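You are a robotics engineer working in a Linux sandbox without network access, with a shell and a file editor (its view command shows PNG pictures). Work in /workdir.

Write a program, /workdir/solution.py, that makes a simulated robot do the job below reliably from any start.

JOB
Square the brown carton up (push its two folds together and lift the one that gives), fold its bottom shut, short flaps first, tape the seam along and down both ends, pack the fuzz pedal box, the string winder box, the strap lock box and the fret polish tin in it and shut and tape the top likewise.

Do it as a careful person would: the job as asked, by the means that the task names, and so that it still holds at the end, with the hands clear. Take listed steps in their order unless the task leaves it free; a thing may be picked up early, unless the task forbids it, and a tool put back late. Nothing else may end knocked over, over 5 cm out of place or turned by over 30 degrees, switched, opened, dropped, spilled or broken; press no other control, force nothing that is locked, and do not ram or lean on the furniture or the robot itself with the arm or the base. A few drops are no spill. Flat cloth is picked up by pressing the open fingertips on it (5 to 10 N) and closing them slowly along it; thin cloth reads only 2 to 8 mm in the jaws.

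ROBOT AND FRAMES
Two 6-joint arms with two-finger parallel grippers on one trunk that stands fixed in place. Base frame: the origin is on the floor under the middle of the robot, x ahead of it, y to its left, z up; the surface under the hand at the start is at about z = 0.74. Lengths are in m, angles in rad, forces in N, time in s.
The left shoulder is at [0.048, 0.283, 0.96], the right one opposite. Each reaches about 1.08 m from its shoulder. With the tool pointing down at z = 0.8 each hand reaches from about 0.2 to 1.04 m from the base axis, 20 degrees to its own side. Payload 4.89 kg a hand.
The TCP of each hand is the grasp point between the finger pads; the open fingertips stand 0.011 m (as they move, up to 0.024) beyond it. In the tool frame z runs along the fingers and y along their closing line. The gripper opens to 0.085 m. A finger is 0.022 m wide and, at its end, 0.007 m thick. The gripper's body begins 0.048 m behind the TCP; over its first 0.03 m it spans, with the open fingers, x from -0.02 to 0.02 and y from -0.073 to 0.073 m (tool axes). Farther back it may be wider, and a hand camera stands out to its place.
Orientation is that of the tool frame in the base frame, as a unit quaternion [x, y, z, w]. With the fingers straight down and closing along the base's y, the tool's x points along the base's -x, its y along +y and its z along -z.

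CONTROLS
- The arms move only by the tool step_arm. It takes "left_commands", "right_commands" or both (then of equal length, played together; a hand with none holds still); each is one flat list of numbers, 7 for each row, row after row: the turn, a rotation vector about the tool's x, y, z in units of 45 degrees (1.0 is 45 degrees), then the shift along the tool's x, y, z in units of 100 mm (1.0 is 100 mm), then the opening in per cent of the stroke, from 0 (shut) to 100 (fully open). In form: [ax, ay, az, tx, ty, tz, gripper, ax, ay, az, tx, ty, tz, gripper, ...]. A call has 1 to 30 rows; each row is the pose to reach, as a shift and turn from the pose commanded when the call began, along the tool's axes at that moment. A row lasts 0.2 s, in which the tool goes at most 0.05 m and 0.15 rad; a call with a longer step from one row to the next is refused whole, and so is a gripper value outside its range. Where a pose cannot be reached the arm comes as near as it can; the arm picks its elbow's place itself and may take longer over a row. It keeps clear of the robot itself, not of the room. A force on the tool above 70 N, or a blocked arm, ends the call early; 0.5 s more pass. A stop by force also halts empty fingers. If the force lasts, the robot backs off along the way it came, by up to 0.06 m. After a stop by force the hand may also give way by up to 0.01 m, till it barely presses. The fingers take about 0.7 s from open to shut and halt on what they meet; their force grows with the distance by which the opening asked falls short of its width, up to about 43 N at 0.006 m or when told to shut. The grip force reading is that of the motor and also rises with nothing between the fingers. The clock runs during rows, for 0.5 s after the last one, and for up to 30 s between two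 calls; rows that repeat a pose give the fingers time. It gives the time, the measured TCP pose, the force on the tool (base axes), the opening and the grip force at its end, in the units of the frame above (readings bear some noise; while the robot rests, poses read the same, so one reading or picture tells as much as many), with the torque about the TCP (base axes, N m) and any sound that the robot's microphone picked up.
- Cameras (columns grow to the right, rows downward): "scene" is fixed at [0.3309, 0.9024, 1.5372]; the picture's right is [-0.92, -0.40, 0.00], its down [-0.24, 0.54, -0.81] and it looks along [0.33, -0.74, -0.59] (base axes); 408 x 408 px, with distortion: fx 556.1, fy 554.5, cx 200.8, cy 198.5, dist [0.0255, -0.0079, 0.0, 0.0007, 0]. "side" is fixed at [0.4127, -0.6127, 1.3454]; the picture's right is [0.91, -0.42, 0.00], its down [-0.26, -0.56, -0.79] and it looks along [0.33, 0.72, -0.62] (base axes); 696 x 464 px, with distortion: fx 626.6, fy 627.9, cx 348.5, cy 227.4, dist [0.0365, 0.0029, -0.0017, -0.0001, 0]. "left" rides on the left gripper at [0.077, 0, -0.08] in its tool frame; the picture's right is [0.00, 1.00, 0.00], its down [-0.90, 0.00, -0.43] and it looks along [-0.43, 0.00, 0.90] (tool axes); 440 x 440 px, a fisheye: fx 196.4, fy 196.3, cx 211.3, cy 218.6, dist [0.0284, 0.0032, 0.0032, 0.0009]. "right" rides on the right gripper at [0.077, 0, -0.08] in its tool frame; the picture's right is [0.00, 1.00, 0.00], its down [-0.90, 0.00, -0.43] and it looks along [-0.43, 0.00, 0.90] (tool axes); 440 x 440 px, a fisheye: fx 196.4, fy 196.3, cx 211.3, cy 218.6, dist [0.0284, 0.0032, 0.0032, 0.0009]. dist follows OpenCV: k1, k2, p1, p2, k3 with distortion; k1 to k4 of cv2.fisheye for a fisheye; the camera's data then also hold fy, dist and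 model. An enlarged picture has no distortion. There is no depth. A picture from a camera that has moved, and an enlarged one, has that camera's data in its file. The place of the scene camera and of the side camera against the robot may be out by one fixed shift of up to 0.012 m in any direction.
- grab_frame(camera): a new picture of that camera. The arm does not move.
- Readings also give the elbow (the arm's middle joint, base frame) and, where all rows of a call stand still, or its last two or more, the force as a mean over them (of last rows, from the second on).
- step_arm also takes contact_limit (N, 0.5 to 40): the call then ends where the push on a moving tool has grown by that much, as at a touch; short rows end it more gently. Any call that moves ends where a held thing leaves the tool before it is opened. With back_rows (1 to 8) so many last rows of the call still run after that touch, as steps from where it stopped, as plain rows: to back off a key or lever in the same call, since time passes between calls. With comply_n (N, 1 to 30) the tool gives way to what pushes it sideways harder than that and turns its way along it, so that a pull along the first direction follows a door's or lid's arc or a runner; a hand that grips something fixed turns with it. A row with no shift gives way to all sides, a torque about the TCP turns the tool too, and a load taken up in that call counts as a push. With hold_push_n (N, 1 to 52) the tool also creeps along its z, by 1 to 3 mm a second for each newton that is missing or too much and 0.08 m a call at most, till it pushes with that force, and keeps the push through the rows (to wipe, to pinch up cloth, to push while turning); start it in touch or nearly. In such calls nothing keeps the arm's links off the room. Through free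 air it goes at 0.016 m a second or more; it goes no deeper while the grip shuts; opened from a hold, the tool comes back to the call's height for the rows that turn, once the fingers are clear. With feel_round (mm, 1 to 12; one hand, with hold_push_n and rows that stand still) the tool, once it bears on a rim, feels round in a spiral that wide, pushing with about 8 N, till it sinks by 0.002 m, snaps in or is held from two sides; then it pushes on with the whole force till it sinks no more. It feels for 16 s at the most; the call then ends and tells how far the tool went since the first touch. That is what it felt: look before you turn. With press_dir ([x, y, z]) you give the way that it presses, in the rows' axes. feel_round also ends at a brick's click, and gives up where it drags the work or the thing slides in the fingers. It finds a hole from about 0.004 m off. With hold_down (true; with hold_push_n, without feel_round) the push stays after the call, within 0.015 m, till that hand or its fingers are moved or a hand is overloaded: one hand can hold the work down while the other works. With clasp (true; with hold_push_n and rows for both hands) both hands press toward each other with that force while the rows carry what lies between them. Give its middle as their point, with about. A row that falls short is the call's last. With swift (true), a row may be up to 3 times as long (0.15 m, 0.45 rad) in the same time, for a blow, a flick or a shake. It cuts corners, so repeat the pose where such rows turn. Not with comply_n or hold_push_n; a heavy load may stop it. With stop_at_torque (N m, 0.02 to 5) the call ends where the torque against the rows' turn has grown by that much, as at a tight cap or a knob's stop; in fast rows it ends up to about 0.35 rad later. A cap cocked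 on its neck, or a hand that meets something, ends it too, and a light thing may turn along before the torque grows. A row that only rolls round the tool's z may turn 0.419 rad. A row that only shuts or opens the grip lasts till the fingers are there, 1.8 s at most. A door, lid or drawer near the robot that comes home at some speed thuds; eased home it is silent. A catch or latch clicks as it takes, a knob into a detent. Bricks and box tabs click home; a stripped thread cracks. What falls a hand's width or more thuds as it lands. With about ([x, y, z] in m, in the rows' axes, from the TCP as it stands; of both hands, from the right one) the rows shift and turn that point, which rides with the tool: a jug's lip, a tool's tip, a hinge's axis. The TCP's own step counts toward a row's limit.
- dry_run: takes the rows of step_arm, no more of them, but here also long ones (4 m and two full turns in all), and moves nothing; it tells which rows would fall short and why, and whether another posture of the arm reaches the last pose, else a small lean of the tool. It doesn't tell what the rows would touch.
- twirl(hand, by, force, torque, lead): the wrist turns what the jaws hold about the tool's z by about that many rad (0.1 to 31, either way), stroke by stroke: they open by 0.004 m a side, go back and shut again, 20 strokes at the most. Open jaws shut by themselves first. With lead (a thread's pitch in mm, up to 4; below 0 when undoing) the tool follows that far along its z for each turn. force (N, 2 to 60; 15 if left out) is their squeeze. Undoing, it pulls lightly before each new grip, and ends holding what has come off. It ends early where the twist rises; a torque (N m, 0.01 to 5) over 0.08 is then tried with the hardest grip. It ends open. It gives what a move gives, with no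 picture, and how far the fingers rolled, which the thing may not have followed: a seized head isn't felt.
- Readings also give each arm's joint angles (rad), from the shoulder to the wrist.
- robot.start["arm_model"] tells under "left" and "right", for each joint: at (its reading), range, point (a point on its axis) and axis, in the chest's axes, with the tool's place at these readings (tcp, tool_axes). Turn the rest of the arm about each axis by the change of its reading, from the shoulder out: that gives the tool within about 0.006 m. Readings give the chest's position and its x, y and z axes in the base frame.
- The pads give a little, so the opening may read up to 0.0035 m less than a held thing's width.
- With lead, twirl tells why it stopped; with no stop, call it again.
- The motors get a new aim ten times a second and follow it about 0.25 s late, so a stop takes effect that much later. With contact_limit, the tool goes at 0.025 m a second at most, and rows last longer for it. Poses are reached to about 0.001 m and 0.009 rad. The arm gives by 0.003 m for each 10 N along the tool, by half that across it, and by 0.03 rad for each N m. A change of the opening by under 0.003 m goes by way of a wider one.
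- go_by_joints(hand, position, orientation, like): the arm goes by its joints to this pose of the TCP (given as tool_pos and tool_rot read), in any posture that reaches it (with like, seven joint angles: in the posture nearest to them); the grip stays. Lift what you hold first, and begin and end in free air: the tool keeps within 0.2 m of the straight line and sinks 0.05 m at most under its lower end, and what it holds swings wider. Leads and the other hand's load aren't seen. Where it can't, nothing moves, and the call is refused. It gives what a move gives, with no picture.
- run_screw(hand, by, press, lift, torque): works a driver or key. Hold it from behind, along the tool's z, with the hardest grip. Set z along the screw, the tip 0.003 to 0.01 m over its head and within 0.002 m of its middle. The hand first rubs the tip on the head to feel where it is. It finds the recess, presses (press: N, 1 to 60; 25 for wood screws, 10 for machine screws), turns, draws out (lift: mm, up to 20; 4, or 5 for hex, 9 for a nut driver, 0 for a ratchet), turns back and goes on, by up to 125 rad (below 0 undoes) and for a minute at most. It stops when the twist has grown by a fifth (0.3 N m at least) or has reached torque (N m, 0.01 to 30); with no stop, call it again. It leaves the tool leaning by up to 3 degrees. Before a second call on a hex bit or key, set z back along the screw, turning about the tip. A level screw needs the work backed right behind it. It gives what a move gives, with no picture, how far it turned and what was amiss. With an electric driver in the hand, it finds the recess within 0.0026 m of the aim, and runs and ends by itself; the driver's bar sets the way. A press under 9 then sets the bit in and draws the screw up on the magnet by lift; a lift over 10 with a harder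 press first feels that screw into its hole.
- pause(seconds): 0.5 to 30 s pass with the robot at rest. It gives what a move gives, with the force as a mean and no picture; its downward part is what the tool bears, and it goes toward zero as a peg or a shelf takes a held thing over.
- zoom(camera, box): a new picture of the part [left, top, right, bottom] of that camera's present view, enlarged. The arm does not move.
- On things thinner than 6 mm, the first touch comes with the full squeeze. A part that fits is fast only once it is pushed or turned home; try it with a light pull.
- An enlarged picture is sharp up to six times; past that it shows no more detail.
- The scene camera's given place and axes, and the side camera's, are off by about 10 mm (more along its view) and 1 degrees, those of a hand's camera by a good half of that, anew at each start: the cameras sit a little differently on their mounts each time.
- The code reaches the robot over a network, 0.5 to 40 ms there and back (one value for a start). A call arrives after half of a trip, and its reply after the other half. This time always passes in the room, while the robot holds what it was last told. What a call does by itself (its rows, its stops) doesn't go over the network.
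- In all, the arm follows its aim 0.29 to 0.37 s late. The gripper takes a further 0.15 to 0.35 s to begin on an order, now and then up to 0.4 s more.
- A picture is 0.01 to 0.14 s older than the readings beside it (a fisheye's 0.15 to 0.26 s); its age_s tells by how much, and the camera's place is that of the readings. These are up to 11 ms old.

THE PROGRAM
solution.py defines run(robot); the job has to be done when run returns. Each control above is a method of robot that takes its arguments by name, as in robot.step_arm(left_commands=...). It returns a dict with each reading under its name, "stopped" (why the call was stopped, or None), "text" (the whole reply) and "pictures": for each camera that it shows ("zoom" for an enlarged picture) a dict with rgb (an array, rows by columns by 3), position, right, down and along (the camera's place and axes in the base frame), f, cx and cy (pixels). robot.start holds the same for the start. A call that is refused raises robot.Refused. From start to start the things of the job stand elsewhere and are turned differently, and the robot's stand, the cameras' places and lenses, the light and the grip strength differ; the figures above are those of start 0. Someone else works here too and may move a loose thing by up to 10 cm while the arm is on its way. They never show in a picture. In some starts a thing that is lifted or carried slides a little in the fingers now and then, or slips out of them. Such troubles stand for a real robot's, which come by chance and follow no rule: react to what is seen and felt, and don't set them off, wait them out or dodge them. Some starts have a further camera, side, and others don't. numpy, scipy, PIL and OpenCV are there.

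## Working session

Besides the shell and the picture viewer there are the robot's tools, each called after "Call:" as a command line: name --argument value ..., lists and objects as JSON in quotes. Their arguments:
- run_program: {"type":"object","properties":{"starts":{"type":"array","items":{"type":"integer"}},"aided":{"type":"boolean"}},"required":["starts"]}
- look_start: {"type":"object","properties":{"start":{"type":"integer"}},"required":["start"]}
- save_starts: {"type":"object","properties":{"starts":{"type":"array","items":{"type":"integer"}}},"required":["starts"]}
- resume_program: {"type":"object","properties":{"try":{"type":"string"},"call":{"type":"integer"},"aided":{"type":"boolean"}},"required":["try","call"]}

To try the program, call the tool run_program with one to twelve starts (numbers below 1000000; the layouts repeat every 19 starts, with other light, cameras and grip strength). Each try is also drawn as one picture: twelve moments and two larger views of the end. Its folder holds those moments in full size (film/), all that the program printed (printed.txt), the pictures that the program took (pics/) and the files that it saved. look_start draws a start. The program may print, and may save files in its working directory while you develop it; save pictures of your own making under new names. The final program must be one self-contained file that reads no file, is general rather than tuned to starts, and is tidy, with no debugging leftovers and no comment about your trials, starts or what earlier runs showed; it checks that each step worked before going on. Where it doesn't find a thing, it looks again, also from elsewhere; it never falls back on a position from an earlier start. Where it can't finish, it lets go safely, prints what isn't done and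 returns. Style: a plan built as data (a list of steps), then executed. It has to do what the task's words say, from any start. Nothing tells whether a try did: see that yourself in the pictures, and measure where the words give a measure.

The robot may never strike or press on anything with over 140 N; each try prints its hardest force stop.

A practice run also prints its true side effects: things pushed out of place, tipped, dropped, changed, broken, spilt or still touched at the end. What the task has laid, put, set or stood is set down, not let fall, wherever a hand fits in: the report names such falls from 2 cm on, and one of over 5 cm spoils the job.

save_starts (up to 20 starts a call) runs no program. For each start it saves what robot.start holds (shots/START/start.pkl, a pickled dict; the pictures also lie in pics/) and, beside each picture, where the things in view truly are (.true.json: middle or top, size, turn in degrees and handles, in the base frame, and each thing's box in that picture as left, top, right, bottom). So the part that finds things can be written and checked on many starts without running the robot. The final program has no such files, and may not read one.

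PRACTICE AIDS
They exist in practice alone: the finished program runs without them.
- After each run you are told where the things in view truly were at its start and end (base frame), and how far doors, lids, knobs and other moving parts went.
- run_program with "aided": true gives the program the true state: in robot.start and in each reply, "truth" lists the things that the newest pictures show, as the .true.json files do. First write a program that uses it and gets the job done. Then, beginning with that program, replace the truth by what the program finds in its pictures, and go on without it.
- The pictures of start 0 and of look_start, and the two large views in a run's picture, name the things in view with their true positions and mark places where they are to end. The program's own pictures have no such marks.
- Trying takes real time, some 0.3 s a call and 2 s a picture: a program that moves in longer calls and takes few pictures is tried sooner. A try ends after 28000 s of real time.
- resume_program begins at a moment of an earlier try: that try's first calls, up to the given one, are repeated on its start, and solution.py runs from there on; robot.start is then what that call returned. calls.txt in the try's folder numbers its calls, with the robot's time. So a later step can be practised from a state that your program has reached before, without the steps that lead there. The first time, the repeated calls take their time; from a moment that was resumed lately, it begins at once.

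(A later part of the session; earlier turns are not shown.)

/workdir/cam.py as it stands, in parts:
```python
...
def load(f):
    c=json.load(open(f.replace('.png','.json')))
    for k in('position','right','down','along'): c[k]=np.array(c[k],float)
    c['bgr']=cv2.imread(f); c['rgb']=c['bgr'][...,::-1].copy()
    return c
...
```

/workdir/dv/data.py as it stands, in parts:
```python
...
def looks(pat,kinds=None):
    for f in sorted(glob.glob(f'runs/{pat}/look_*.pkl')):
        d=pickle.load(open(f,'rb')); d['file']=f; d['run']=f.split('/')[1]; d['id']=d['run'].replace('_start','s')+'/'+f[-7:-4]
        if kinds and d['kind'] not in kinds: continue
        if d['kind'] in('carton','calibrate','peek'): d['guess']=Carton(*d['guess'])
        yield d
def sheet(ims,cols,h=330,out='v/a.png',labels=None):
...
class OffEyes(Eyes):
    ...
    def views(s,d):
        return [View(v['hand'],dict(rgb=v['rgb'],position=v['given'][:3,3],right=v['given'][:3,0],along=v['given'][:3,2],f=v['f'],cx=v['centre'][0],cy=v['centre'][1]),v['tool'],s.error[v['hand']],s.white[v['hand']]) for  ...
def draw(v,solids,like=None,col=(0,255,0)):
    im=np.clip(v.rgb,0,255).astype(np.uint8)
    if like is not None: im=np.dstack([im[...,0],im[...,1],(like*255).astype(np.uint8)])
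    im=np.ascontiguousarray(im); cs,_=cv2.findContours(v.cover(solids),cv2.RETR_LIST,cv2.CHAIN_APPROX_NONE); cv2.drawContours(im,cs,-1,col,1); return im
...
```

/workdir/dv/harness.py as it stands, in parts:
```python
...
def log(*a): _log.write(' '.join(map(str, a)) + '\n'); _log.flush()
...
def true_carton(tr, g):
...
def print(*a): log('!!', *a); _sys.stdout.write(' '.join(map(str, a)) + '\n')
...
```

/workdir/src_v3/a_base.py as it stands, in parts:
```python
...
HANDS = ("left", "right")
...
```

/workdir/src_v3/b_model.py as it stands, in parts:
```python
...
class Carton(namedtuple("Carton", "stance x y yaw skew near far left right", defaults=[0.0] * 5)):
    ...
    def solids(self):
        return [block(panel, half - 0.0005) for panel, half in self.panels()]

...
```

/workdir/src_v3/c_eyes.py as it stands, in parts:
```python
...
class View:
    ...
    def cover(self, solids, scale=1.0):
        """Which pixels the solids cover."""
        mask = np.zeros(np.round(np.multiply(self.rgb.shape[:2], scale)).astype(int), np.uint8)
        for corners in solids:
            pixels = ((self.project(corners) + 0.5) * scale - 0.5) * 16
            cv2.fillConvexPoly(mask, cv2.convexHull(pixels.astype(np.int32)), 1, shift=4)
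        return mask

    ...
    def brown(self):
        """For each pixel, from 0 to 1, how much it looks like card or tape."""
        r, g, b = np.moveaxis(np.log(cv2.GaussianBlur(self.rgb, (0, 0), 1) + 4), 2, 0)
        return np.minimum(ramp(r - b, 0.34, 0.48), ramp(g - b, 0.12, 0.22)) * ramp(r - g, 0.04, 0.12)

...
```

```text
truly, at the start (base frame, m): brown carton middle [0.763, -0.03, 0.742], turned -90.0 degrees; fuzz pedal box middle [0.68, 0.146, 0.761], turned -159.0 degrees; brown carton inside top [0.718, -0.03, 0.813], turned -90.0 degrees; string winder box middle [0.904, 0.191, 0.755], turned -164.0 degrees; strap lock box middle [0.656, 0.241, 0.753], turned -92.0 degrees; fret polish tin middle [0.8, 0.198, 0.755], turned -60.0 degrees; brown carton back bottom flap middle [0.677, -0.17, 0.751], turned to 0.0 degrees (shut 90.0, open 0.0); brown carton right bottom flap middle [0.681, -0.2, 0.744], turned to -0.0 degrees (shut 90.0, open 0.0); brown carton back wall middle [0.763, -0.17, 0.751], turned to 178.0 degrees (shut 90.0, open 0.0); brown carton right wall middle [0.763, -0.2, 0.744], turned to 2.0 degrees (shut 90.0, open 0.0); bass knob middle [0.596, 0.355, 0.749], turned -90.0 degrees; bass knob middle [0.652, 0.41, 0.749], turned -90.0 degrees; brown carton front bottom flap middle [0.677, -0.03, 0.742], turned to 0.0 degrees (shut 90.0, open 0.0); bridge thumb nut middle [0.596, 0.41, 0.75], turned -90.0 degrees; bridge saddle middle [0.54, 0.355, 0.749], turned -90.0 degrees; brown carton left bottom flap middle [0.681, 0.0, 0.748], turned to 0.0 degrees (shut 90.0, open 0.0)
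truly, at the end (base frame, m): brown carton middle [0.763, -0.03, 0.742], turned -90.0 degrees; fuzz pedal box middle [0.68, 0.146, 0.761], turned -159.0 degrees; brown carton inside top [0.718, -0.03, 0.813], turned -90.0 degrees; string winder box middle [0.904, 0.191, 0.755], turned -164.0 degrees; strap lock box middle [0.656, 0.241, 0.753], turned -92.0 degrees; fret polish tin middle [0.8, 0.198, 0.755], turned -60.0 degrees; brown carton left wall middle [0.763, 0.0, 0.748], turned to 2.0 degrees (shut 90.0, open 0.0); brown carton right wall middle [0.763, -0.2, 0.744], turned to 2.0 degrees (shut 90.0, open 0.0); brown carton left bottom flap middle [0.681, 0.0, 0.748], turned to 0.0 degrees (shut 90.0, open 0.0); brown carton back wall middle [0.763, -0.17, 0.751], turned to 178.0 degrees (shut 90.0, open 0.0); brown carton right bottom flap middle [0.681, -0.2, 0.744], turned to -0.0 degrees (shut 90.0, open 0.0); brown carton back bottom flap middle [0.677, -0.17, 0.751], turned to 0.0 degrees (shut 90.0, open 0.0); red tape gun middle [0.809, -0.373, 0.769], turned 5.0 degrees; brown carton left top flap middle [0.845, 0.0, 0.748], turned to 0.0 degrees (shut 90.0, open 0.0); brown carton front bottom flap middle [0.677, -0.03, 0.742], turned to 0.0 degrees (shut 90.0, open 0.0); brown carton right top flap middle [0.845, -0.2, 0.744], turned to -0.0 degrees (shut 90.0, open 0.0)
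truly, parts that move: brown carton back bottom flap turns from 90 (shut) to 0 (open) degrees: 0 at the start, 0 to 0 on the way, 0 at the end; brown carton right bottom flap turns from 90 (shut) to 0 (open) degrees: -0 at the start, -0 to -0 on the way, -0 at the end; brown carton back wall turns from 90 (shut) to 0 (open) degrees: 178 at the start, 178 to 178 on the way, 178 at the end; brown carton right wall turns from 90 (shut) to 0 (open) degrees: 2 at the start, 2 to 2 on the way, 2 at the end; brown carton front bottom flap turns from 90 (shut) to 0 (open) degrees: 0 at the start, 0 to 0 on the way, 0 at the end; brown carton left bottom flap turns from 90 (shut) to 0 (open) degrees: 0 at the start, 0 to 0 on the way, 0 at the end; brown carton left wall turns from 90 (shut) to 0 (open) degrees: 2 at the start, 2 to 2 on the way, 2 at the end; brown carton left top flap turns from 90 (shut) to 0 (open) degrees: 0 at the start, 0 to 0 on the way, 0 at the end
Stopped at 'see how the cameras sit': it did not work in three goes.
Not done: see how the cameras sit; slide the flat carton into the clear; push its folds together and lift the one that gives; square the carton up; stand it bottom up; turn the carton for taping its bottom; fold the far short flap of the bottom; fold the near short flap of the bottom; fold the long flaps of the bottom; take the tape gun for the bottom; tape the bottom; put the tape gun back after the bottom; tip the carton on its end; tip it on its bottom; find the things to pack; slide the carton toward them; pack the fuzz pedal box; make room beside the fuzz pedal box; pack the string winder box; pack the strap lock box; make room beside the strap lock box; pack the fret polish tin; turn the carton for taping its top; fold the far short flap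 of the top; fold the near short flap of the top; fold the long flaps of the top; take the tape gun for the top; tape the top; put the tape gun back after the top.

start 42: the program ran to its end; ended at 1211 s after 401 calls; force stops 0; side effects: none; picture: runs/055_start42/film.png
truly, at the start (base frame, m): brown carton middle [0.679, -0.085, 0.742], turned -76.0 degrees; fuzz pedal box middle [0.652, 0.091, 0.761], turned 162.0 degrees; brown carton inside top [0.636, -0.095, 0.813], turned -76.0 degrees; string winder box middle [0.819, 0.131, 0.755], turned -101.0 degrees; strap lock box middle [0.59, 0.22, 0.753], turned -123.0 degrees; fret polish tin middle [0.705, 0.182, 0.755], turned 10.0 degrees; bass knob middle [0.546, 0.305, 0.749], turned -90.0 degrees; bridge saddle middle [0.49, 0.305, 0.749], turned -90.0 degrees; bridge thumb nut middle [0.546, 0.36, 0.75], turned -90.0 degrees; bass knob middle [0.602, 0.36, 0.749], turned -90.0 degrees; bridge saddle middle [0.49, 0.36, 0.749], turned -90.0 degrees; brown carton back bottom flap middle [0.628, -0.241, 0.751], turned to 0.0 degrees (shut 90.0, open 0.0); bridge thumb nut middle [0.546, 0.415, 0.75], turned -90.0 degrees; brown carton right bottom flap middle [0.639, -0.269, 0.744], turned to -0.0 degrees (shut 90.0, open 0.0); bass knob middle [0.602, 0.415, 0.749], turned -90.0 degrees; bridge saddle middle [0.49, 0.415, 0.749], turned -90.0 degrees
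truly, at the end (base frame, m): brown carton middle [0.658, -0.208, 0.792], turned 163.0 degrees; fuzz pedal box middle [0.727, -0.11, 0.768], turned 163.0 degrees; brown carton inside top [0.678, -0.139, 0.748], turned 163.0 degrees; string winder box middle [0.708, -0.181, 0.762], turned 162.0 degrees; strap lock box middle [0.61, -0.166, 0.76], turned 161.0 degrees; fret polish tin middle [0.638, -0.102, 0.762], turned -17.0 degrees; brown carton front top flap middle [0.668, -0.174, 0.843], turned to 90.2 degrees (shut 90.0, open 0.0); brown carton back top flap middle [0.685, -0.104, 0.843], turned to 90.3 degrees (shut 90.0, open 0.0); brown carton right top flap middle [0.614, -0.119, 0.839], turned to 90.0 degrees (shut 90.0, open 0.0); brown carton left top flap middle [0.74, -0.159, 0.839], turned to 90.0 degrees (shut 90.0, open 0.0); brown carton back wall middle [0.696, -0.07, 0.792], turned to 91.6 degrees (shut 90.0, open 0.0); brown carton right wall middle [0.579, -0.109, 0.792], turned to 88.4 degrees (shut 90.0, open 0.0); brown carton left wall middle [0.774, -0.168, 0.792], turned to 88.4 degrees (shut 90.0, open 0.0); brown carton front bottom flap middle [0.668, -0.174, 0.742], turned to 90.0 degrees (shut 90.0, open 0.0); brown carton back bottom flap middle [0.685, -0.104, 0.742], turned to 90.0 degrees (shut 90.0, open 0.0); red tape gun middle [0.755, -0.448, 0.769], turned -3.0 degrees
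truly, parts that move: brown carton back bottom flap turns from 90 (shut) to 0 (open) degrees: 0 at the start, -1.4 to 90.4 on the way, 90 at the end; brown carton right bottom flap turns from 90 (shut) to 0 (open) degrees: -0 at the start, -0.1 to 113.4 on the way, 89.7 at the end; brown carton back wall turns from 90 (shut) to 0 (open) degrees: 178 at the start, 46.8 to 178 on the way, 91.6 at the end; brown carton right wall turns from 90 (shut) to 0 (open) degrees: 2 at the start, 2 to 133.2 on the way, 88.4 at the end; brown carton right top flap turns from 90 (shut) to 0 (open) degrees: -0 at the start, -0 to 118.5 on the way, 90 at the end; brown carton back top flap turns from 90 (shut) to 0 (open) degrees: 0 at the start, -1.4 to 90.3 on the way, 90.3 at the end; brown carton left top flap turns from 90 (shut) to 0 (open) degrees: 0 at the start, -0.1 to 116.5 on the way, 90 at the end; brown carton left wall turns from 90 (shut) to 0 (open) degrees: 2 at the start, 2 to 133.2 on the way, 88.4 at the end
pack the fuzz pedal box: the left hand did not get hold
The carton is packed, shut and taped.

start 44: the program ran to its end; ended at 1152 s after 371 calls; force stops 0; side effects: none; picture: runs/055_start44/film.png
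truly, at the start (base frame, m): brown carton middle [0.813, -0.13, 0.742], turned -90.0 degrees; fuzz pedal box middle [0.75, 0.04, 0.761], turned 0.0 degrees; brown carton inside top [0.768, -0.13, 0.813], turned -90.0 degrees; string winder box middle [0.921, 0.155, 0.755], turned 74.0 degrees; strap lock box middle [0.736, 0.175, 0.753], turned -157.0 degrees; fret polish tin middle [0.84, 0.125, 0.755], turned -90.0 degrees; brown carton back bottom flap middle [0.727, -0.27, 0.751], turned to 0.0 degrees (shut 90.0, open 0.0); brown carton right bottom flap middle [0.731, -0.3, 0.744], turned to -0.0 degrees (shut 90.0, open 0.0); brown carton front bottom flap middle [0.727, -0.13, 0.742], turned to 0.0 degrees (shut 90.0, open 0.0); brown carton left bottom flap middle [0.731, -0.1, 0.748], turned to 0.0 degrees (shut 90.0, open 0.0); brown carton back wall middle [0.813, -0.27, 0.751], turned to 178.0 degrees (shut 90.0, open 0.0); brown carton right wall middle [0.813, -0.3, 0.744], turned to 2.0 degrees (shut 90.0, open 0.0); bass knob middle [0.646, 0.255, 0.749], turned -90.0 degrees; bridge saddle middle [0.59, 0.255, 0.749], turned -90.0 degrees; brown carton left wall middle [0.813, -0.1, 0.748], turned to 2.0 degrees (shut 90.0, open 0.0); bridge thumb nut middle [0.646, 0.31, 0.75], turned -90.0 degrees
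truly, at the end (base frame, m): brown carton middle [0.774, -0.234, 0.792], turned 168.0 degrees; fuzz pedal box middle [0.832, -0.131, 0.768], turned -12.0 degrees; brown carton inside top [0.788, -0.164, 0.748], turned 168.0 degrees; string winder box middle [0.817, -0.203, 0.762], turned -13.0 degrees; strap lock box middle [0.722, -0.198, 0.76], turned 168.0 degrees; fret polish tin middle [0.746, -0.13, 0.762], turned -147.0 degrees; brown carton front top flap middle [0.781, -0.199, 0.843], turned to 90.2 degrees (shut 90.0, open 0.0); brown carton back top flap middle [0.79, -0.127, 0.843], turned to 90.3 degrees (shut 90.0, open 0.0); brown carton right top flap middle [0.721, -0.149, 0.839], turned to 90.0 degrees (shut 90.0, open 0.0); brown carton left top flap middle [0.85, -0.178, 0.839], turned to 90.0 degrees (shut 90.0, open 0.0); brown carton back wall middle [0.797, -0.093, 0.792], turned to 92.5 degrees (shut 90.0, open 0.0); brown carton right wall middle [0.686, -0.143, 0.792], turned to 87.5 degrees (shut 90.0, open 0.0); brown carton left wall middle [0.885, -0.184, 0.792], turned to 87.5 degrees (shut 90.0, open 0.0); brown carton front bottom flap middle [0.781, -0.199, 0.742], turned to 90.0 degrees (shut 90.0, open 0.0); brown carton back bottom flap middle [0.79, -0.127, 0.742], turned to 90.0 degrees (shut 90.0, open 0.0); red tape gun middle [0.858, -0.473, 0.769], turned 5.0 degrees
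truly, parts that move: brown carton back bottom flap turns from 90 (shut) to 0 (open) degrees: 0 at the start, -1.4 to 90.3 on the way, 90 at the end; brown carton right bottom flap turns from 90 (shut) to 0 (open) degrees: -0 at the start, -0 to 113.3 on the way, 89.7 at the end; brown carton front bottom flap turns from 90 (shut) to 0 (open) degrees: 0 at the start, -0.6 to 90.3 on the way, 90 at the end; brown carton left bottom flap turns from 90 (shut) to 0 (open) degrees: 0 at the start, 0 to 114.3 on the way, 89.7 at the end; brown carton back wall turns from 90 (shut) to 0 (open) degrees: 178 at the start, 47.8 to 178 on the way, 92.5 at the end; brown carton right wall turns from 90 (shut) to 0 (open) degrees: 2 at the start, 2 to 132.2 on the way, 87.5 at the end; brown carton left wall turns from 90 (shut) to 0 (open) degrees: 2 at the start, 2 to 132.2 on the way, 87.5 at the end; brown carton left top flap turns from 90 (shut) to 0 (open) degrees: 0 at the start, -0.1 to 117.4 on the way, 90 at the end
The carton is packed, shut and taped.

start 46: the program ran to its end; ended at 1328 s after 439 calls; force stops 0; side effects: none; picture: runs/055_start46/film.png
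truly, at the start (base frame, m): brown carton middle [0.763, -0.209, 0.742], turned -99.0 degrees; fuzz pedal box middle [0.66, -0.024, 0.761], turned -156.0 degrees; brown carton inside top [0.719, -0.202, 0.813], turned -99.0 degrees; string winder box middle [0.801, 0.066, 0.755], turned -163.0 degrees; strap lock box middle [0.703, 0.119, 0.753], turned -81.0 degrees; fret polish tin middle [0.914, 0.08, 0.755], turned 33.0 degrees; bridge saddle middle [0.54, 0.205, 0.749], turned -90.0 degrees; bass knob middle [0.596, 0.205, 0.749], turned -90.0 degrees; bridge saddle middle [0.54, 0.26, 0.749], turned -90.0 degrees; bridge thumb nut middle [0.596, 0.26, 0.75], turned -90.0 degrees; bridge saddle middle [0.54, 0.315, 0.749], turned -90.0 degrees; bass knob middle [0.652, 0.26, 0.749], turned -90.0 degrees; bridge thumb nut middle [0.596, 0.315, 0.75], turned -90.0 degrees; bass knob middle [0.652, 0.315, 0.749], turned -90.0 degrees; bridge saddle middle [0.54, 0.37, 0.749], turned -90.0 degrees; bridge thumb nut middle [0.596, 0.37, 0.75], turned -90.0 degrees
truly, at the end (base frame, m): brown carton middle [0.7, -0.312, 0.792], turned 157.0 degrees; fuzz pedal box middle [0.781, -0.221, 0.768], turned 157.0 degrees; brown carton inside top [0.728, -0.245, 0.748], turned 157.0 degrees; string winder box middle [0.754, -0.29, 0.762], turned 157.0 degrees; strap lock box middle [0.656, -0.266, 0.76], turned -24.0 degrees; fret polish tin middle [0.696, -0.205, 0.762], turned 57.0 degrees; brown carton front top flap middle [0.714, -0.279, 0.843], turned to 90.3 degrees (shut 90.0, open 0.0); brown carton back top flap middle [0.741, -0.212, 0.843], turned to 90.3 degrees (shut 90.0, open 0.0); brown carton right top flap middle [0.666, -0.22, 0.839], turned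 to 90.0 degrees (shut 90.0, open 0.0); brown carton left top flap middle [0.788, -0.271, 0.839], turned to 90.0 degrees (shut 90.0, open 0.0); brown carton back wall middle [0.755, -0.179, 0.792], turned to 90.3 degrees (shut 90.0, open 0.0); brown carton right wall middle [0.634, -0.206, 0.792], turned to 89.7 degrees (shut 90.0, open 0.0); brown carton left wall middle [0.821, -0.284, 0.792], turned to 89.7 degrees (shut 90.0, open 0.0); brown carton front bottom flap middle [0.714, -0.279, 0.742], turned to 90.0 degrees (shut 90.0, open 0.0); brown carton back bottom flap middle [0.741, -0.212, 0.742], turned to 90.0 degrees (shut 90.0, open 0.0); brown carton left bottom flap middle [0.788, -0.271, 0.745], turned to 89.7 degrees (shut 90.0, open 0.0)
truly, parts that move: brown carton back bottom flap turns from 90 (shut) to 0 (open) degrees: 0 at the start, -1.4 to 90.4 on the way, 90 at the end; brown carton back wall turns from 90 (shut) to 0 (open) degrees: 178 at the start, 47 to 178 on the way, 90.3 at the end; brown carton front bottom flap turns from 90 (shut) to 0 (open) degrees: 0 at the start, -0.9 to 90.4 on the way, 90 at the end; brown carton left bottom flap turns from 90 (shut) to 0 (open) degrees: 0 at the start, 0 to 114.3 on the way, 89.7 at the end; brown carton left wall turns from 90 (shut) to 0 (open) degrees: 2 at the start, 2 to 133 on the way, 89.7 at the end; brown carton back top flap turns from 90 (shut) to 0 (open) degrees: 0 at the start, -1.5 to 90.4 on the way, 90.3 at the end; brown carton left top flap turns from 90 (shut) to 0 (open) degrees: 0 at the start, -0.1 to 116.1 on the way, 90 at the end; brown carton front top flap turns from 90 (shut) to 0 (open) degrees: 0 at the start, -1.5 to 90.4 on the way, 90.3 at the end
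pack the fret polish tin: the fret polish tin has been moved
The carton is packed, shut and taped.

start 48: the program ran to its end; ended at 1136 s after 377 calls; force stops 0; side effects: none; picture: runs/055_start48/film.png
truly, at the start (base frame, m): brown carton middle [0.713, -0.18, 0.742], turned -90.0 degrees; fuzz pedal box middle [0.65, -0.01, 0.761], turned 0.0 degrees; brown carton inside top [0.668, -0.18, 0.813], turned -90.0 degrees; string winder box middle [0.79, -0.01, 0.755], turned 0.0 degrees; strap lock box middle [0.639, 0.146, 0.753], turned -157.0 degrees; fret polish tin middle [0.819, 0.099, 0.755], turned 24.0 degrees; brown carton back bottom flap middle [0.627, -0.32, 0.751], turned to 0.0 degrees (shut 90.0, open 0.0); brown carton right bottom flap middle [0.631, -0.35, 0.744], turned to -0.0 degrees (shut 90.0, open 0.0); bass knob middle [0.602, 0.26, 0.749], turned -90.0 degrees; bridge thumb nut middle [0.546, 0.26, 0.75], turned -90.0 degrees; bass knob middle [0.546, 0.205, 0.749], turned -90.0 degrees; bass knob middle [0.602, 0.315, 0.749], turned -90.0 degrees; bridge thumb nut middle [0.546, 0.315, 0.75], turned -90.0 degrees; thumb rest middle [0.71, 0.285, 0.749], turned 0.0 degrees; bridge saddle middle [0.49, 0.26, 0.749], turned -90.0 degrees; bridge saddle middle [0.49, 0.205, 0.749], turned -90.0 degrees
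truly, at the end (base frame, m): brown carton middle [0.682, -0.281, 0.792], turned 159.0 degrees; fuzz pedal box middle [0.757, -0.188, 0.768], turned -21.0 degrees; brown carton inside top [0.707, -0.214, 0.748], turned 159.0 degrees; string winder box middle [0.732, -0.257, 0.762], turned -21.0 degrees; strap lock box middle [0.639, -0.236, 0.76], turned 156.0 degrees; fret polish tin middle [0.674, -0.175, 0.762], turned -47.0 degrees; brown carton front top flap middle [0.694, -0.248, 0.843], turned to 90.2 degrees (shut 90.0, open 0.0); brown carton back top flap middle [0.715, -0.178, 0.843], turned to 90.3 degrees (shut 90.0, open 0.0); brown carton right top flap middle [0.644, -0.188, 0.839], turned to 89.9 degrees (shut 90.0, open 0.0); brown carton left top flap middle [0.766, -0.238, 0.839], turned to 89.9 degrees (shut 90.0, open 0.0); brown carton back wall middle [0.728, -0.145, 0.792], turned to 92.4 degrees (shut 90.0, open 0.0); brown carton right wall middle [0.61, -0.176, 0.792], turned to 87.6 degrees (shut 90.0, open 0.0); brown carton left wall middle [0.8, -0.25, 0.792], turned to 87.6 degrees (shut 90.0, open 0.0); red tape gun middle [0.759, -0.522, 0.769], turned 5.0 degrees; brown carton front bottom flap middle [0.694, -0.248, 0.742], turned to 90.0 degrees (shut 90.0, open 0.0); brown carton back bottom flap middle [0.715, -0.178, 0.742], turned to 90.0 degrees (shut 90.0, open 0.0)
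truly, parts that move: brown carton back bottom flap turns from 90 (shut) to 0 (open) degrees: 0 at the start, -1.4 to 90.4 on the way, 90 at the end; brown carton right bottom flap turns from 90 (shut) to 0 (open) degrees: -0 at the start, -0 to 113 on the way, 89.7 at the end; brown carton back wall turns from 90 (shut) to 0 (open) degrees: 178 at the start, 47.1 to 178 on the way, 92.4 at the end; brown carton right wall turns from 90 (shut) to 0 (open) degrees: 2 at the start, 2 to 132.9 on the way, 87.6 at the end; brown carton back top flap turns from 90 (shut) to 0 (open) degrees: 0 at the start, -1.4 to 90.4 on the way, 90.3 at the end; brown carton front bottom flap turns from 90 (shut) to 0 (open) degrees: 0 at the start, -0.7 to 90.3 on the way, 90 at the end; brown carton left wall turns from 90 (shut) to 0 (open) degrees: 2 at the start, 2 to 132.9 on the way, 87.6 at the end; brown carton left top flap turns from 90 (shut) to 0 (open) degrees: 0 at the start, -0.1 to 116.1 on the way, 89.9 at the end
The carton is packed, shut and taped.

start 51: the program ran to its end; ended at 1215 s after 400 calls; force stops 0; side effects: none; picture: runs/055_start51/film.png
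truly, at the start (base frame, m): brown carton middle [0.809, -0.157, 0.742], turned -81.0 degrees; fuzz pedal box middle [0.832, 0.07, 0.761], turned 17.0 degrees; brown carton inside top [0.765, -0.164, 0.813], turned -81.0 degrees; string winder box middle [0.984, 0.09, 0.755], turned 150.0 degrees; strap lock box middle [0.761, 0.194, 0.753], turned -20.0 degrees; fret polish tin middle [0.879, 0.17, 0.755], turned -38.0 degrees; bridge saddle middle [0.64, 0.255, 0.749], turned -90.0 degrees; bass knob middle [0.696, 0.255, 0.749], turned -90.0 degrees; bridge saddle middle [0.64, 0.31, 0.749], turned -90.0 degrees; bridge thumb nut middle [0.696, 0.31, 0.75], turned -90.0 degrees; bass knob middle [0.752, 0.31, 0.749], turned -90.0 degrees; bridge saddle middle [0.64, 0.365, 0.749], turned -90.0 degrees; bridge thumb nut middle [0.696, 0.365, 0.75], turned -90.0 degrees; bass knob middle [0.752, 0.365, 0.749], turned -90.0 degrees; bridge saddle middle [0.64, 0.42, 0.749], turned -90.0 degrees; brown carton back bottom flap middle [0.746, -0.309, 0.751], turned to 0.0 degrees (shut 90.0, open 0.0)
truly, at the end (base frame, m): brown carton middle [0.811, -0.294, 0.792], turned 168.0 degrees; fuzz pedal box middle [0.872, -0.19, 0.768], turned 168.0 degrees; brown carton inside top [0.826, -0.224, 0.748], turned 168.0 degrees; string winder box middle [0.859, -0.263, 0.762], turned 167.0 degrees; strap lock box middle [0.762, -0.258, 0.76], turned -12.0 degrees; fret polish tin middle [0.787, -0.191, 0.762], turned -64.0 degrees; brown carton front top flap middle [0.819, -0.259, 0.843], turned to 90.2 degrees (shut 90.0, open 0.0); brown carton back top flap middle [0.831, -0.188, 0.843], turned to 90.3 degrees (shut 90.0, open 0.0); brown carton right top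 flap middle [0.76, -0.209, 0.839], turned to 89.9 degrees (shut 90.0, open 0.0); brown carton left top flap middle [0.889, -0.238, 0.839], turned to 89.9 degrees (shut 90.0, open 0.0); brown carton back wall middle [0.838, -0.153, 0.792], turned to 91.3 degrees (shut 90.0, open 0.0); brown carton right wall middle [0.725, -0.202, 0.792], turned to 88.7 degrees (shut 90.0, open 0.0); brown carton left wall middle [0.924, -0.245, 0.792], turned to 88.7 degrees (shut 90.0, open 0.0); brown carton front bottom flap middle [0.819, -0.259, 0.742], turned to 90.0 degrees (shut 90.0, open 0.0); brown carton back bottom flap middle [0.831, -0.188, 0.742], turned to 90.0 degrees (shut 90.0, open 0.0); red tape gun middle [0.935, -0.519, 0.769], turned 11.0 degrees
truly, parts that move: brown carton back bottom flap turns from 90 (shut) to 0 (open) degrees: 0 at the start, -1.5 to 90.3 on the way, 90 at the end; brown carton right bottom flap turns from 90 (shut) to 0 (open) degrees: -0 at the start, -0 to 113.2 on the way, 89.7 at the end; brown carton back wall turns from 90 (shut) to 0 (open) degrees: 178 at the start, 45.7 to 178 on the way, 91.3 at the end; brown carton front bottom flap turns from 90 (shut) to 0 (open) degrees: 0 at the start, -0.9 to 90.4 on the way, 90 at the end; brown carton left bottom flap turns from 90 (shut) to 0 (open) degrees: 0 at the start, 0 to 113.6 on the way, 89.7 at the end; brown carton left wall turns from 90 (shut) to 0 (open) degrees: 2 at the start, 2 to 134.3 on the way, 88.7 at the end; brown carton left top flap turns from 90 (shut) to 0 (open) degrees: 0 at the start, -0.3 to 116.6 on the way, 89.9 at the end; brown carton right wall turns from 90 (shut) to 0 (open) degrees: 2 at the start, 2 to 134.3 on the way, 88.7 at the end
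pack the fuzz pedal box: the left hand did not get hold
The carton is packed, shut and taped.

start 52: the program ran to its end; ended at 1163 s after 394 calls; force stops 0; side effects: none; picture: runs/055_start52/film.png
truly, at the start (base frame, m): brown carton middle [0.848, -0.121, 0.742], turned -103.0 degrees; fuzz pedal box middle [0.797, 0.113, 0.761], turned 174.0 degrees; brown carton inside top [0.804, -0.111, 0.813], turned -103.0 degrees; string winder box middle [1.003, 0.124, 0.755], turned -149.0 degrees; strap lock box middle [0.796, 0.231, 0.753], turned -90.0 degrees; fret polish tin middle [0.888, 0.208, 0.755], turned -77.0 degrees; brown carton right bottom flap middle [0.729, -0.268, 0.744], turned to -0.0 degrees (shut 90.0, open 0.0); brown carton back bottom flap middle [0.732, -0.238, 0.751], turned to 0.0 degrees (shut 90.0, open 0.0); brown carton right wall middle [0.809, -0.287, 0.744], turned to 2.0 degrees (shut 90.0, open 0.0); brown carton back wall middle [0.816, -0.257, 0.751], turned to 178.0 degrees (shut 90.0, open 0.0); bass knob middle [0.696, 0.305, 0.749], turned -90.0 degrees; bridge thumb nut middle [0.696, 0.36, 0.75], turned -90.0 degrees; bridge saddle middle [0.64, 0.305, 0.749], turned -90.0 degrees; bass knob middle [0.752, 0.36, 0.749], turned -90.0 degrees; bridge saddle middle [0.64, 0.36, 0.749], turned -90.0 degrees; bridge thumb nut middle [0.696, 0.415, 0.75], turned -90.0 degrees
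truly, at the end (base frame, m): brown carton middle [0.813, -0.215, 0.792], turned 168.0 degrees; fuzz pedal box middle [0.871, -0.111, 0.768], turned 168.0 degrees; brown carton inside top [0.828, -0.145, 0.748], turned 168.0 degrees; string winder box middle [0.852, -0.183, 0.762], turned 161.0 degrees; strap lock box middle [0.76, -0.178, 0.76], turned 168.0 degrees; fret polish tin middle [0.786, -0.111, 0.762], turned -55.0 degrees; brown carton front top flap middle [0.821, -0.18, 0.843], turned to 90.2 degrees (shut 90.0, open 0.0); brown carton back top flap middle [0.83, -0.109, 0.843], turned to 90.3 degrees (shut 90.0, open 0.0); brown carton right top flap middle [0.761, -0.129, 0.839], turned to 89.9 degrees (shut 90.0, open 0.0); brown carton left top flap middle [0.89, -0.16, 0.839], turned to 89.9 degrees (shut 90.0, open 0.0); brown carton back wall middle [0.837, -0.074, 0.792], turned to 92.6 degrees (shut 90.0, open 0.0); brown carton right wall middle [0.726, -0.123, 0.792], turned to 87.4 degrees (shut 90.0, open 0.0); brown carton left wall middle [0.925, -0.166, 0.792], turned to 87.4 degrees (shut 90.0, open 0.0); brown carton front bottom flap middle [0.821, -0.18, 0.742], turned to 90.0 degrees (shut 90.0, open 0.0); brown carton back bottom flap middle [0.83, -0.109, 0.742], turned to 90.0 degrees (shut 90.0, open 0.0); brown carton right bottom flap middle [0.761, -0.129, 0.745], turned to 89.7 degrees (shut 90.0, open 0.0)
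truly, parts that move: brown carton right bottom flap turns from 90 (shut) to 0 (open) degrees: -0 at the start, -0.2 to 114.3 on the way, 89.7 at the end; brown carton back bottom flap turns from 90 (shut) to 0 (open) degrees: 0 at the start, -1.5 to 90.4 on the way, 90 at the end; brown carton right wall turns from 90 (shut) to 0 (open) degrees: 2 at the start, 2 to 132.3 on the way, 87.4 at the end; brown carton back wall turns from 90 (shut) to 0 (open) degrees: 178 at the start, 47.7 to 178 on the way, 92.6 at the end; brown carton left bottom flap turns from 90 (shut) to 0 (open) degrees: 0 at the start, 0 to 115.5 on the way, 89.7 at the end; brown carton left wall turns from 90 (shut) to 0 (open) degrees: 2 at the start, 2 to 132.3 on the way, 87.4 at the end; brown carton right top flap turns from 90 (shut) to 0 (open) degrees: -0 at the start, -0.2 to 119.6 on the way, 89.9 at the end; brown carton front bottom flap turns from 90 (shut) to 0 (open) degrees: 0 at the start, -1.5 to 90.3 on the way, 90 at the end
pack the string winder box: the left hand did not get hold
The carton is packed, shut and taped.
```

```bash
cd /workdir; grep -E "calibrate|SEEN|spot|!!" runs/055_start38/log.txt | cut -c1-200; grep -h -E " sag " runs/055_*/log.txt | cut -c1-90; grep -h "      calibrate" runs/05[0-5]*/log.txt | awk '{print $2}' | sort | tr '\n' ' '
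```

```text
      spot 0.83 0 (0.83)
      spot 0.92 0 (0.92,0.54)
   SEEN bench 0.5905000000000002 side 766,-32 y0.0 s88.0 f(0,0,0,0) gun (711,-397) y6 err(-5.7,0.8) +0.5 fuzz NONE strinNONE strapNONE fret NONE
      calibrate 0.71 (2,3,-5,9,1,-2,-3,-2,10,-7,-1,0)
   SEEN 1.00 side 766,-32 y0.0 s88.0 f(0,0,0,0)  err(+3.4,-2.3) y+0.0 s+0.3 true f(-0,0,0,0) rms0.5 tilt0 l
      calibrate 0.74 (3,1,-5,4,4,-9,-1,-1,12,-1,-2,-8)
   SEEN 1.00 side 766,-32 y0.0 s88.0 f(0,0,0,0)  err(+3.4,-2.3) y+0.0 s+0.3 true f(-0,0,0,0) rms0.5 tilt0 l
      calibrate 0.67 (3,2,-5,7,2,-4,-1,-2,10,-10,-4,0)
   SEEN 1.00 side 766,-32 y0.0 s88.0 f(0,0,0,0)  err(+3.4,-2.3) y+0.0 s+0.3 true f(-0,0,0,0) rms0.5 tilt0 l
!! Stopped at 'see how the cameras sit': it did not work in three goes.
!! Not done: see how the cameras sit; slide the flat carton into the clear; push its folds together and lift the one that gives; square the carton up; stand it bottom up; turn the carton for taping it
      sag (-16,54) (-0,-11) -2.2 true handle(2,1,-1) sag 0.1
      sag (-11,58) (-0,-13) -2.7 true handle(5,-0,1) sag -0.6
      sag (-17,42) (0,-14) -2.7 true handle(2,0,2) sag 0.7
      sag (-17,44) (0,-18) -3.5 true handle(3,-1,1) sag 0.1
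      sag (1,42) (-7,-10) -3.3 true handle(2,-0,0) sag 0.6
      sag (-7,42) (2,-9) -1.4 true handle(3,0,-0) sag -0.2
      sag (-30,60) (2,3) 0.9 true handle(-1,1,0) sag 1.2
      sag (-26,58) (4,3) 1.3 true handle(1,0,1) sag 1.4
      sag (-12,51) (-1,-19) -3.8 true handle(1,-0,-1) sag 0.3
      sag (-11,52) (-0,-18) -3.5 true handle(1,-0,0) sag 0.4
      sag (-23,49) (5,-5) -0.1 true handle(4,0,2) sag 3.0
      sag (-28,47) (10,1) 2.2 true handle(2,-0,0) sag 4.7
      sag (-21,48) (1,-5) -0.8 true handle(2,0,2) sag 0.5
      sag (-8,49) (-0,-13) -2.6 true handle(1,0,2) sag 0.4
      sag (-9,49) (1,-13) -2.3 true handle(2,-1,2) sag 1.0
      sag (-22,45) (1,-12) -2.3 true handle(2,1,0) sag 0.9
      sag (-22,44) (-1,-14) -2.9 true handle(2,0,-1) sag 0.1
      sag (-19,53) (-0,-15) -3.0 true handle(3,0,1) sag -0.1
      sag (-24,52) (-1,-15) -3.0 true handle(1,-0,-0) sag -0.2
0.67 0.71 0.74 0.89 0.90 0.91 0.92 0.92 0.92 0.92 0.92 0.92 0.93 0.93 0.93 0.93 0.93 0.93 0.94 0.94 0.94 0.94 0.94 0.94 0.94 0.94 0.95 0.95 0.95 0.95 0.95 0.95 0.96 0.96 0.96 
```

```bash
cd /workdir && cat dv/data.py | cut -c1-220
```

```text
"""offline access to the saved looks"""
import sys,glob,pickle,os,json,time
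os.chdir('/workdir')
for f in ('a_base','b_model','c_eyes'): exec(compile(open(f'src/{f}.py').read(),f,'exec'))
from scipy.optimize import least_squares as _lsq
_h=open('dv/harness.py').read(); exec(_h[_h.index('def true_carton'):_h.index('def note')]); exec(_h[_h.index('def fm'):_h.index('def _line')])
DEBUG=True; NOTES=[]
def note(*a): NOTES.append(' '.join(map(str,a)))
exec(_h[_h.index('def dT'):_h.index('def seen_carton')])
np.set_printoptions(precision=3,suppress=True,linewidth=200)
LAY=json.load(open('layouts.json'))
def looks(pat,kinds=None):
    for f in sorted(glob.glob(f'runs/{pat}/look_*.pkl')):
        d=pickle.load(open(f,'rb')); d['file']=f; d['run']=f.split('/')[1]; d['id']=d['run'].replace('_start','s')+'/'+f[-7:-4]
        if kinds and d['kind'] not in kinds: continue
        if d['kind'] in('carton','calibrate','peek'): d['guess']=Carton(*d['guess'])
        yield d
def sheet(ims,cols,h=330,out='v/a.png',labels=None):
    ims=[cv2.resize(i,(int(i.shape[1]*h/i.shape[0]),h),interpolation=cv2.INTER_AREA) for i in ims]
    w=max(i.shape[1] for i in ims); M=np.zeros((-(-len(ims)//cols)*h,cols*w,3),np.uint8)
    for k,i in enumerate(ims):
        if i.ndim==2: i=np.dstack([i]*3)
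        i=np.ascontiguousarray(i)
        if labels: cv2.putText(i,labels[k],(3,12),0,.4,(255,255,0),1)
        M[k//cols*h:k//cols*h+h,k%cols*w:k%cols*w+i.shape[1]]=i
    cv2.imwrite(out,M[...,::-1])
class OffEyes(Eyes):
    def __init__(s,d):
        s.mount=d['mount']; s.error=dict(d.get('error') or dict.fromkeys(HANDS,np.eye(4))); s.white=dict(d.get('white') or dict.fromkeys(HANDS,np.ones(3))); s.lit=dict(d.get('lit',{}))
    def views(s,d):
        return [View(v['hand'],dict(rgb=v['rgb'],position=v['given'][:3,3],right=v['given'][:3,0],along=v['given'][:3,2],f=v['f'],cx=v['centre'][0],cy=v['centre'][1]),v['tool'],s.error[v['hand']],s.white[v['hand']]) for 
def draw(v,solids,like=None,col=(0,255,0)):
    im=np.clip(v.rgb,0,255).astype(np.uint8)
    if like is not None: im=np.dstack([im[...,0],im[...,1],(like*255).astype(np.uint8)])
    im=np.ascontiguousarray(im); cs,_=cv2.findContours(v.cover(solids),cv2.RETR_LIST,cv2.CHAIN_APPROX_NONE); cv2.drawContours(im,cs,-1,col,1); return im
def dc(c,t): return f'dx{(c.x-t.x)*1000:+5.1f} dy{(c.y-t.y)*1000:+5.1f} yaw{c.yaw-t.yaw:+5.1f} sk{c.skew-t.skew:+5.1f} f{fm(np.subtract(c[5:],t[5:]))}'
def white_of(v):
    l=np.log(v.rgb+4); u=l[...,0]-l[...,1]; w=l[...,2]-l[...,1]
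    P=np.array([[[x,y,.74] for y in np.arange(-.6,.1,.004)] for x in np.arange(.6,.9,.004)]); px=v.project(P)
    u,w,g=[sample(a,px) for a in (u,w,v.rgb[...,1])]; ok=(np.abs(u)<.13)&(np.abs(w)<.16)&(g>80)
    return np.exp([np.median(u[ok]),0,np.median(w[ok])])
```

```bash
cd /workdir && cat > /tmp/t2.py <<'EOF'
exec(open('/workdir/dv/data.py').read())
d=list(looks('055_start38',['calibrate']))[0]
e=OffEyes(d); V=e.views(d); t=true_carton(d['truth'],d['guess'])
print(d['white'],d['lit'])
ims=[draw(v,t.solids()) for v in V]+[(v.brown()*255).astype(np.uint8) for v in V]
sheet(ims,6,220)
for v in V:
    m=v.cover(t.solids())>0; l=np.log(v.rgb+4)
    print(v.hand,np.median(v.rgb[m],0),np.percentile((l[...,0]-l[...,2])[m],[5,50,95]),np.percentile((l[...,1]-l[...,2])[m],[5,50,95]),np.percentile((l[...,0]-l[...,1])[m],[5,50,95]))
EOF
python3 /tmp/t2.py
```

```text
{'left': array([1.047, 1.   , 0.942]), 'right': array([1.011, 1.   , 0.957])} {}
left [175.85  144.025 101.964] [0.377 0.54  0.566] [0.223 0.337 0.35 ] [0.153 0.201 0.225]
left [180.144 146.471 103.598] [0.477 0.544 0.571] [0.29  0.336 0.347] [0.184 0.206 0.232]
left [192.555 158.039 112.395] [0.361 0.536 0.567] [0.21  0.335 0.347] [0.148 0.199 0.227]
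right [251.455 223.583 160.15 ] [0.333 0.439 0.551] [0.261 0.327 0.337] [0.025 0.114 0.221]
right [251.644 234.897 168.018] [0.288 0.395 0.548] [0.285 0.327 0.337] [-0.011  0.066  0.223]
right [249.954 206.051 148.019] [0.336 0.51  0.554] [0.217 0.328 0.338] [0.092 0.185 0.222]
```

View /workdir/v/a.png

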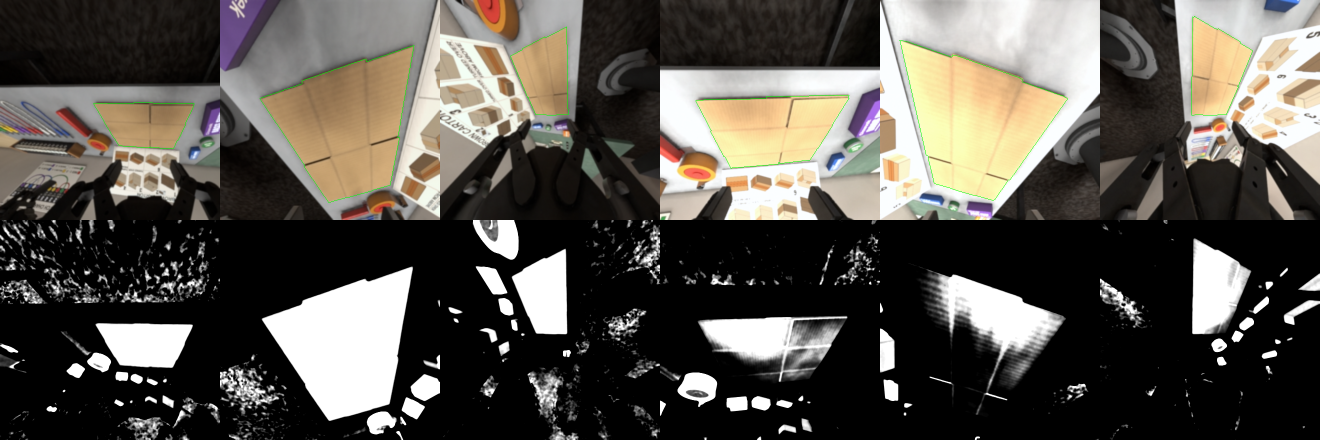

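```bash
cd /workdir && ls shots | wc -l; cat > /tmp/t3.py <<'EOF'
exec(open('/workdir/dv/data.py').read())
seen={}
for f in sorted(glob.glob('runs/0[3-5]*/state_02.pkl')):
    try: e=pickle.load(open(f,'rb'))['eyes']
    except Exception as x: continue
    if e.get('lit'): seen[int(f.split('start')[1].split('/')[0])]=(int(e['lit']['left']),int(e['lit']['right']))
print(sorted(seen.items()))
out=[]
for f in sorted(glob.glob('shots/*/start.pkl'),key=lambda s:int(s.split('/')[1])):
    s=pickle.load(open(f,'rb')); out.append((int(f.split('/')[1]),[int(np.percentile(s['pictures'][h]['rgb'][...,1],85)) for h in HANDS]))
print(out)
EOF
python3 /tmp/t3.py
```

```text
19
[(1, (135, 129)), (2, (147, 133)), (4, (118, 120)), (6, (144, 159)), (8, (145, 127)), (10, (107, 113)), (12, (130, 155)), (13, (131, 129)), (14, (158, 149)), (16, (125, 131)), (17, (129, 136)), (21, (112, 129)), (22, (131, 127)), (23, (113, 107)), (24, (143, 144)), (26, (120, 136)), (28, (120, 128)), (30, (120, 141)), (31, (156, 152)), (34, (113, 118)), (37, (147, 151)), (42, (102, 113)), (44, (153, 159)), (46, (126, 136)), (48, (114, 110)), (51, (149, 161)), (52, (143, 152))]
[(0, [159, 148]), (1, [130, 164]), (2, [155, 177]), (3, [139, 152]), (4, [148, 168]), (5, [137, 188]), (6, [154, 185]), (7, [153, 205]), (8, [163, 152]), (9, [134, 159]), (10, [122, 173]), (11, [169, 181]), (12, [128, 208]), (13, [125, 155]), (14, [169, 178]), (15, [134, 170]), (16, [137, 183]), (17, [140, 165]), (18, [145, 172])]
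```

Call:
save_starts --starts '[38,101,102,103,104,105,106,107,108,109,110,111,112,113,114,115,116,117,118,119]'

```text
shots/38: start.pkl, pics/000_scene.true.json, pics/000_right.true.json, pics/000_left.true.json, pics/000_side.true.json
shots/101: start.pkl, pics/000_scene.true.json, pics/000_right.true.json, pics/000_left.true.json, pics/000_side.true.json
shots/102: start.pkl, pics/000_scene.true.json, pics/000_right.true.json, pics/000_left.true.json, pics/000_side.true.json
shots/103: start.pkl, pics/000_scene.true.json, pics/000_right.true.json, pics/000_left.true.json, pics/000_side.true.json
shots/104: start.pkl, pics/000_scene.true.json, pics/000_right.true.json, pics/000_left.true.json, pics/000_side.true.json
shots/105: start.pkl, pics/000_scene.true.json, pics/000_right.true.json, pics/000_left.true.json, pics/000_side.true.json
shots/106: start.pkl, pics/000_scene.true.json, pics/000_right.true.json, pics/000_left.true.json, pics/000_side.true.json
shots/107: start.pkl, pics/000_scene.true.json, pics/000_right.true.json, pics/000_left.true.json, pics/000_side.true.json
shots/108: start.pkl, pics/000_scene.true.json, pics/000_right.true.json, pics/000_left.true.json, pics/000_side.true.json
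shots/109: start.pkl, pics/000_scene.true.json, pics/000_right.true.json, pics/000_left.true.json, pics/000_side.true.json
shots/110: start.pkl, pics/000_scene.true.json, pics/000_right.true.json, pics/000_left.true.json, pics/000_side.true.json
shots/111: start.pkl, pics/000_scene.true.json, pics/000_right.true.json, pics/000_left.true.json, pics/000_side.true.json
shots/112: start.pkl, pics/000_scene.true.json, pics/000_right.true.json, pics/000_left.true.json, pics/000_side.true.json
shots/113: start.pkl, pics/000_scene.true.json, pics/000_right.true.json, pics/000_left.true.json, pics/000_side.true.json
shots/114: start.pkl, pics/000_scene.true.json, pics/000_right.true.json, pics/000_left.true.json, pics/000_side.true.json
shots/115: start.pkl, pics/000_scene.true.json, pics/000_right.true.json, pics/000_left.true.json, pics/000_side.true.json
shots/116: start.pkl, pics/000_scene.true.json, pics/000_right.true.json, pics/000_left.true.json, pics/000_side.true.json
shots/117: start.pkl, pics/000_scene.true.json, pics/000_right.true.json, pics/000_left.true.json, pics/000_side.true.json
shots/118: start.pkl, pics/000_scene.true.json, pics/000_right.true.json, pics/000_left.true.json, pics/000_side.true.json
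shots/119: start.pkl, pics/000_scene.true.json, pics/000_right.true.json, pics/000_left.true.json, pics/000_side.true.json
```

```bash
cd /workdir && cat > /tmp/t3.py <<'EOF'
exec(open('/workdir/dv/data.py').read())
ims=[];lab=[]
for n in [38]+list(range(101,120)):
    s=pickle.load(open(f'shots/{n}/start.pkl','rb'))
    for h in HANDS: ims.append(s['pictures'][h]['rgb']); lab.append(f'{n}{h[0]} %d'%np.percentile(ims[-1][...,1],90))
sheet(ims,10,135,labels=lab)
EOF
python3 /tmp/t3.py
```

```text
(no output)
```

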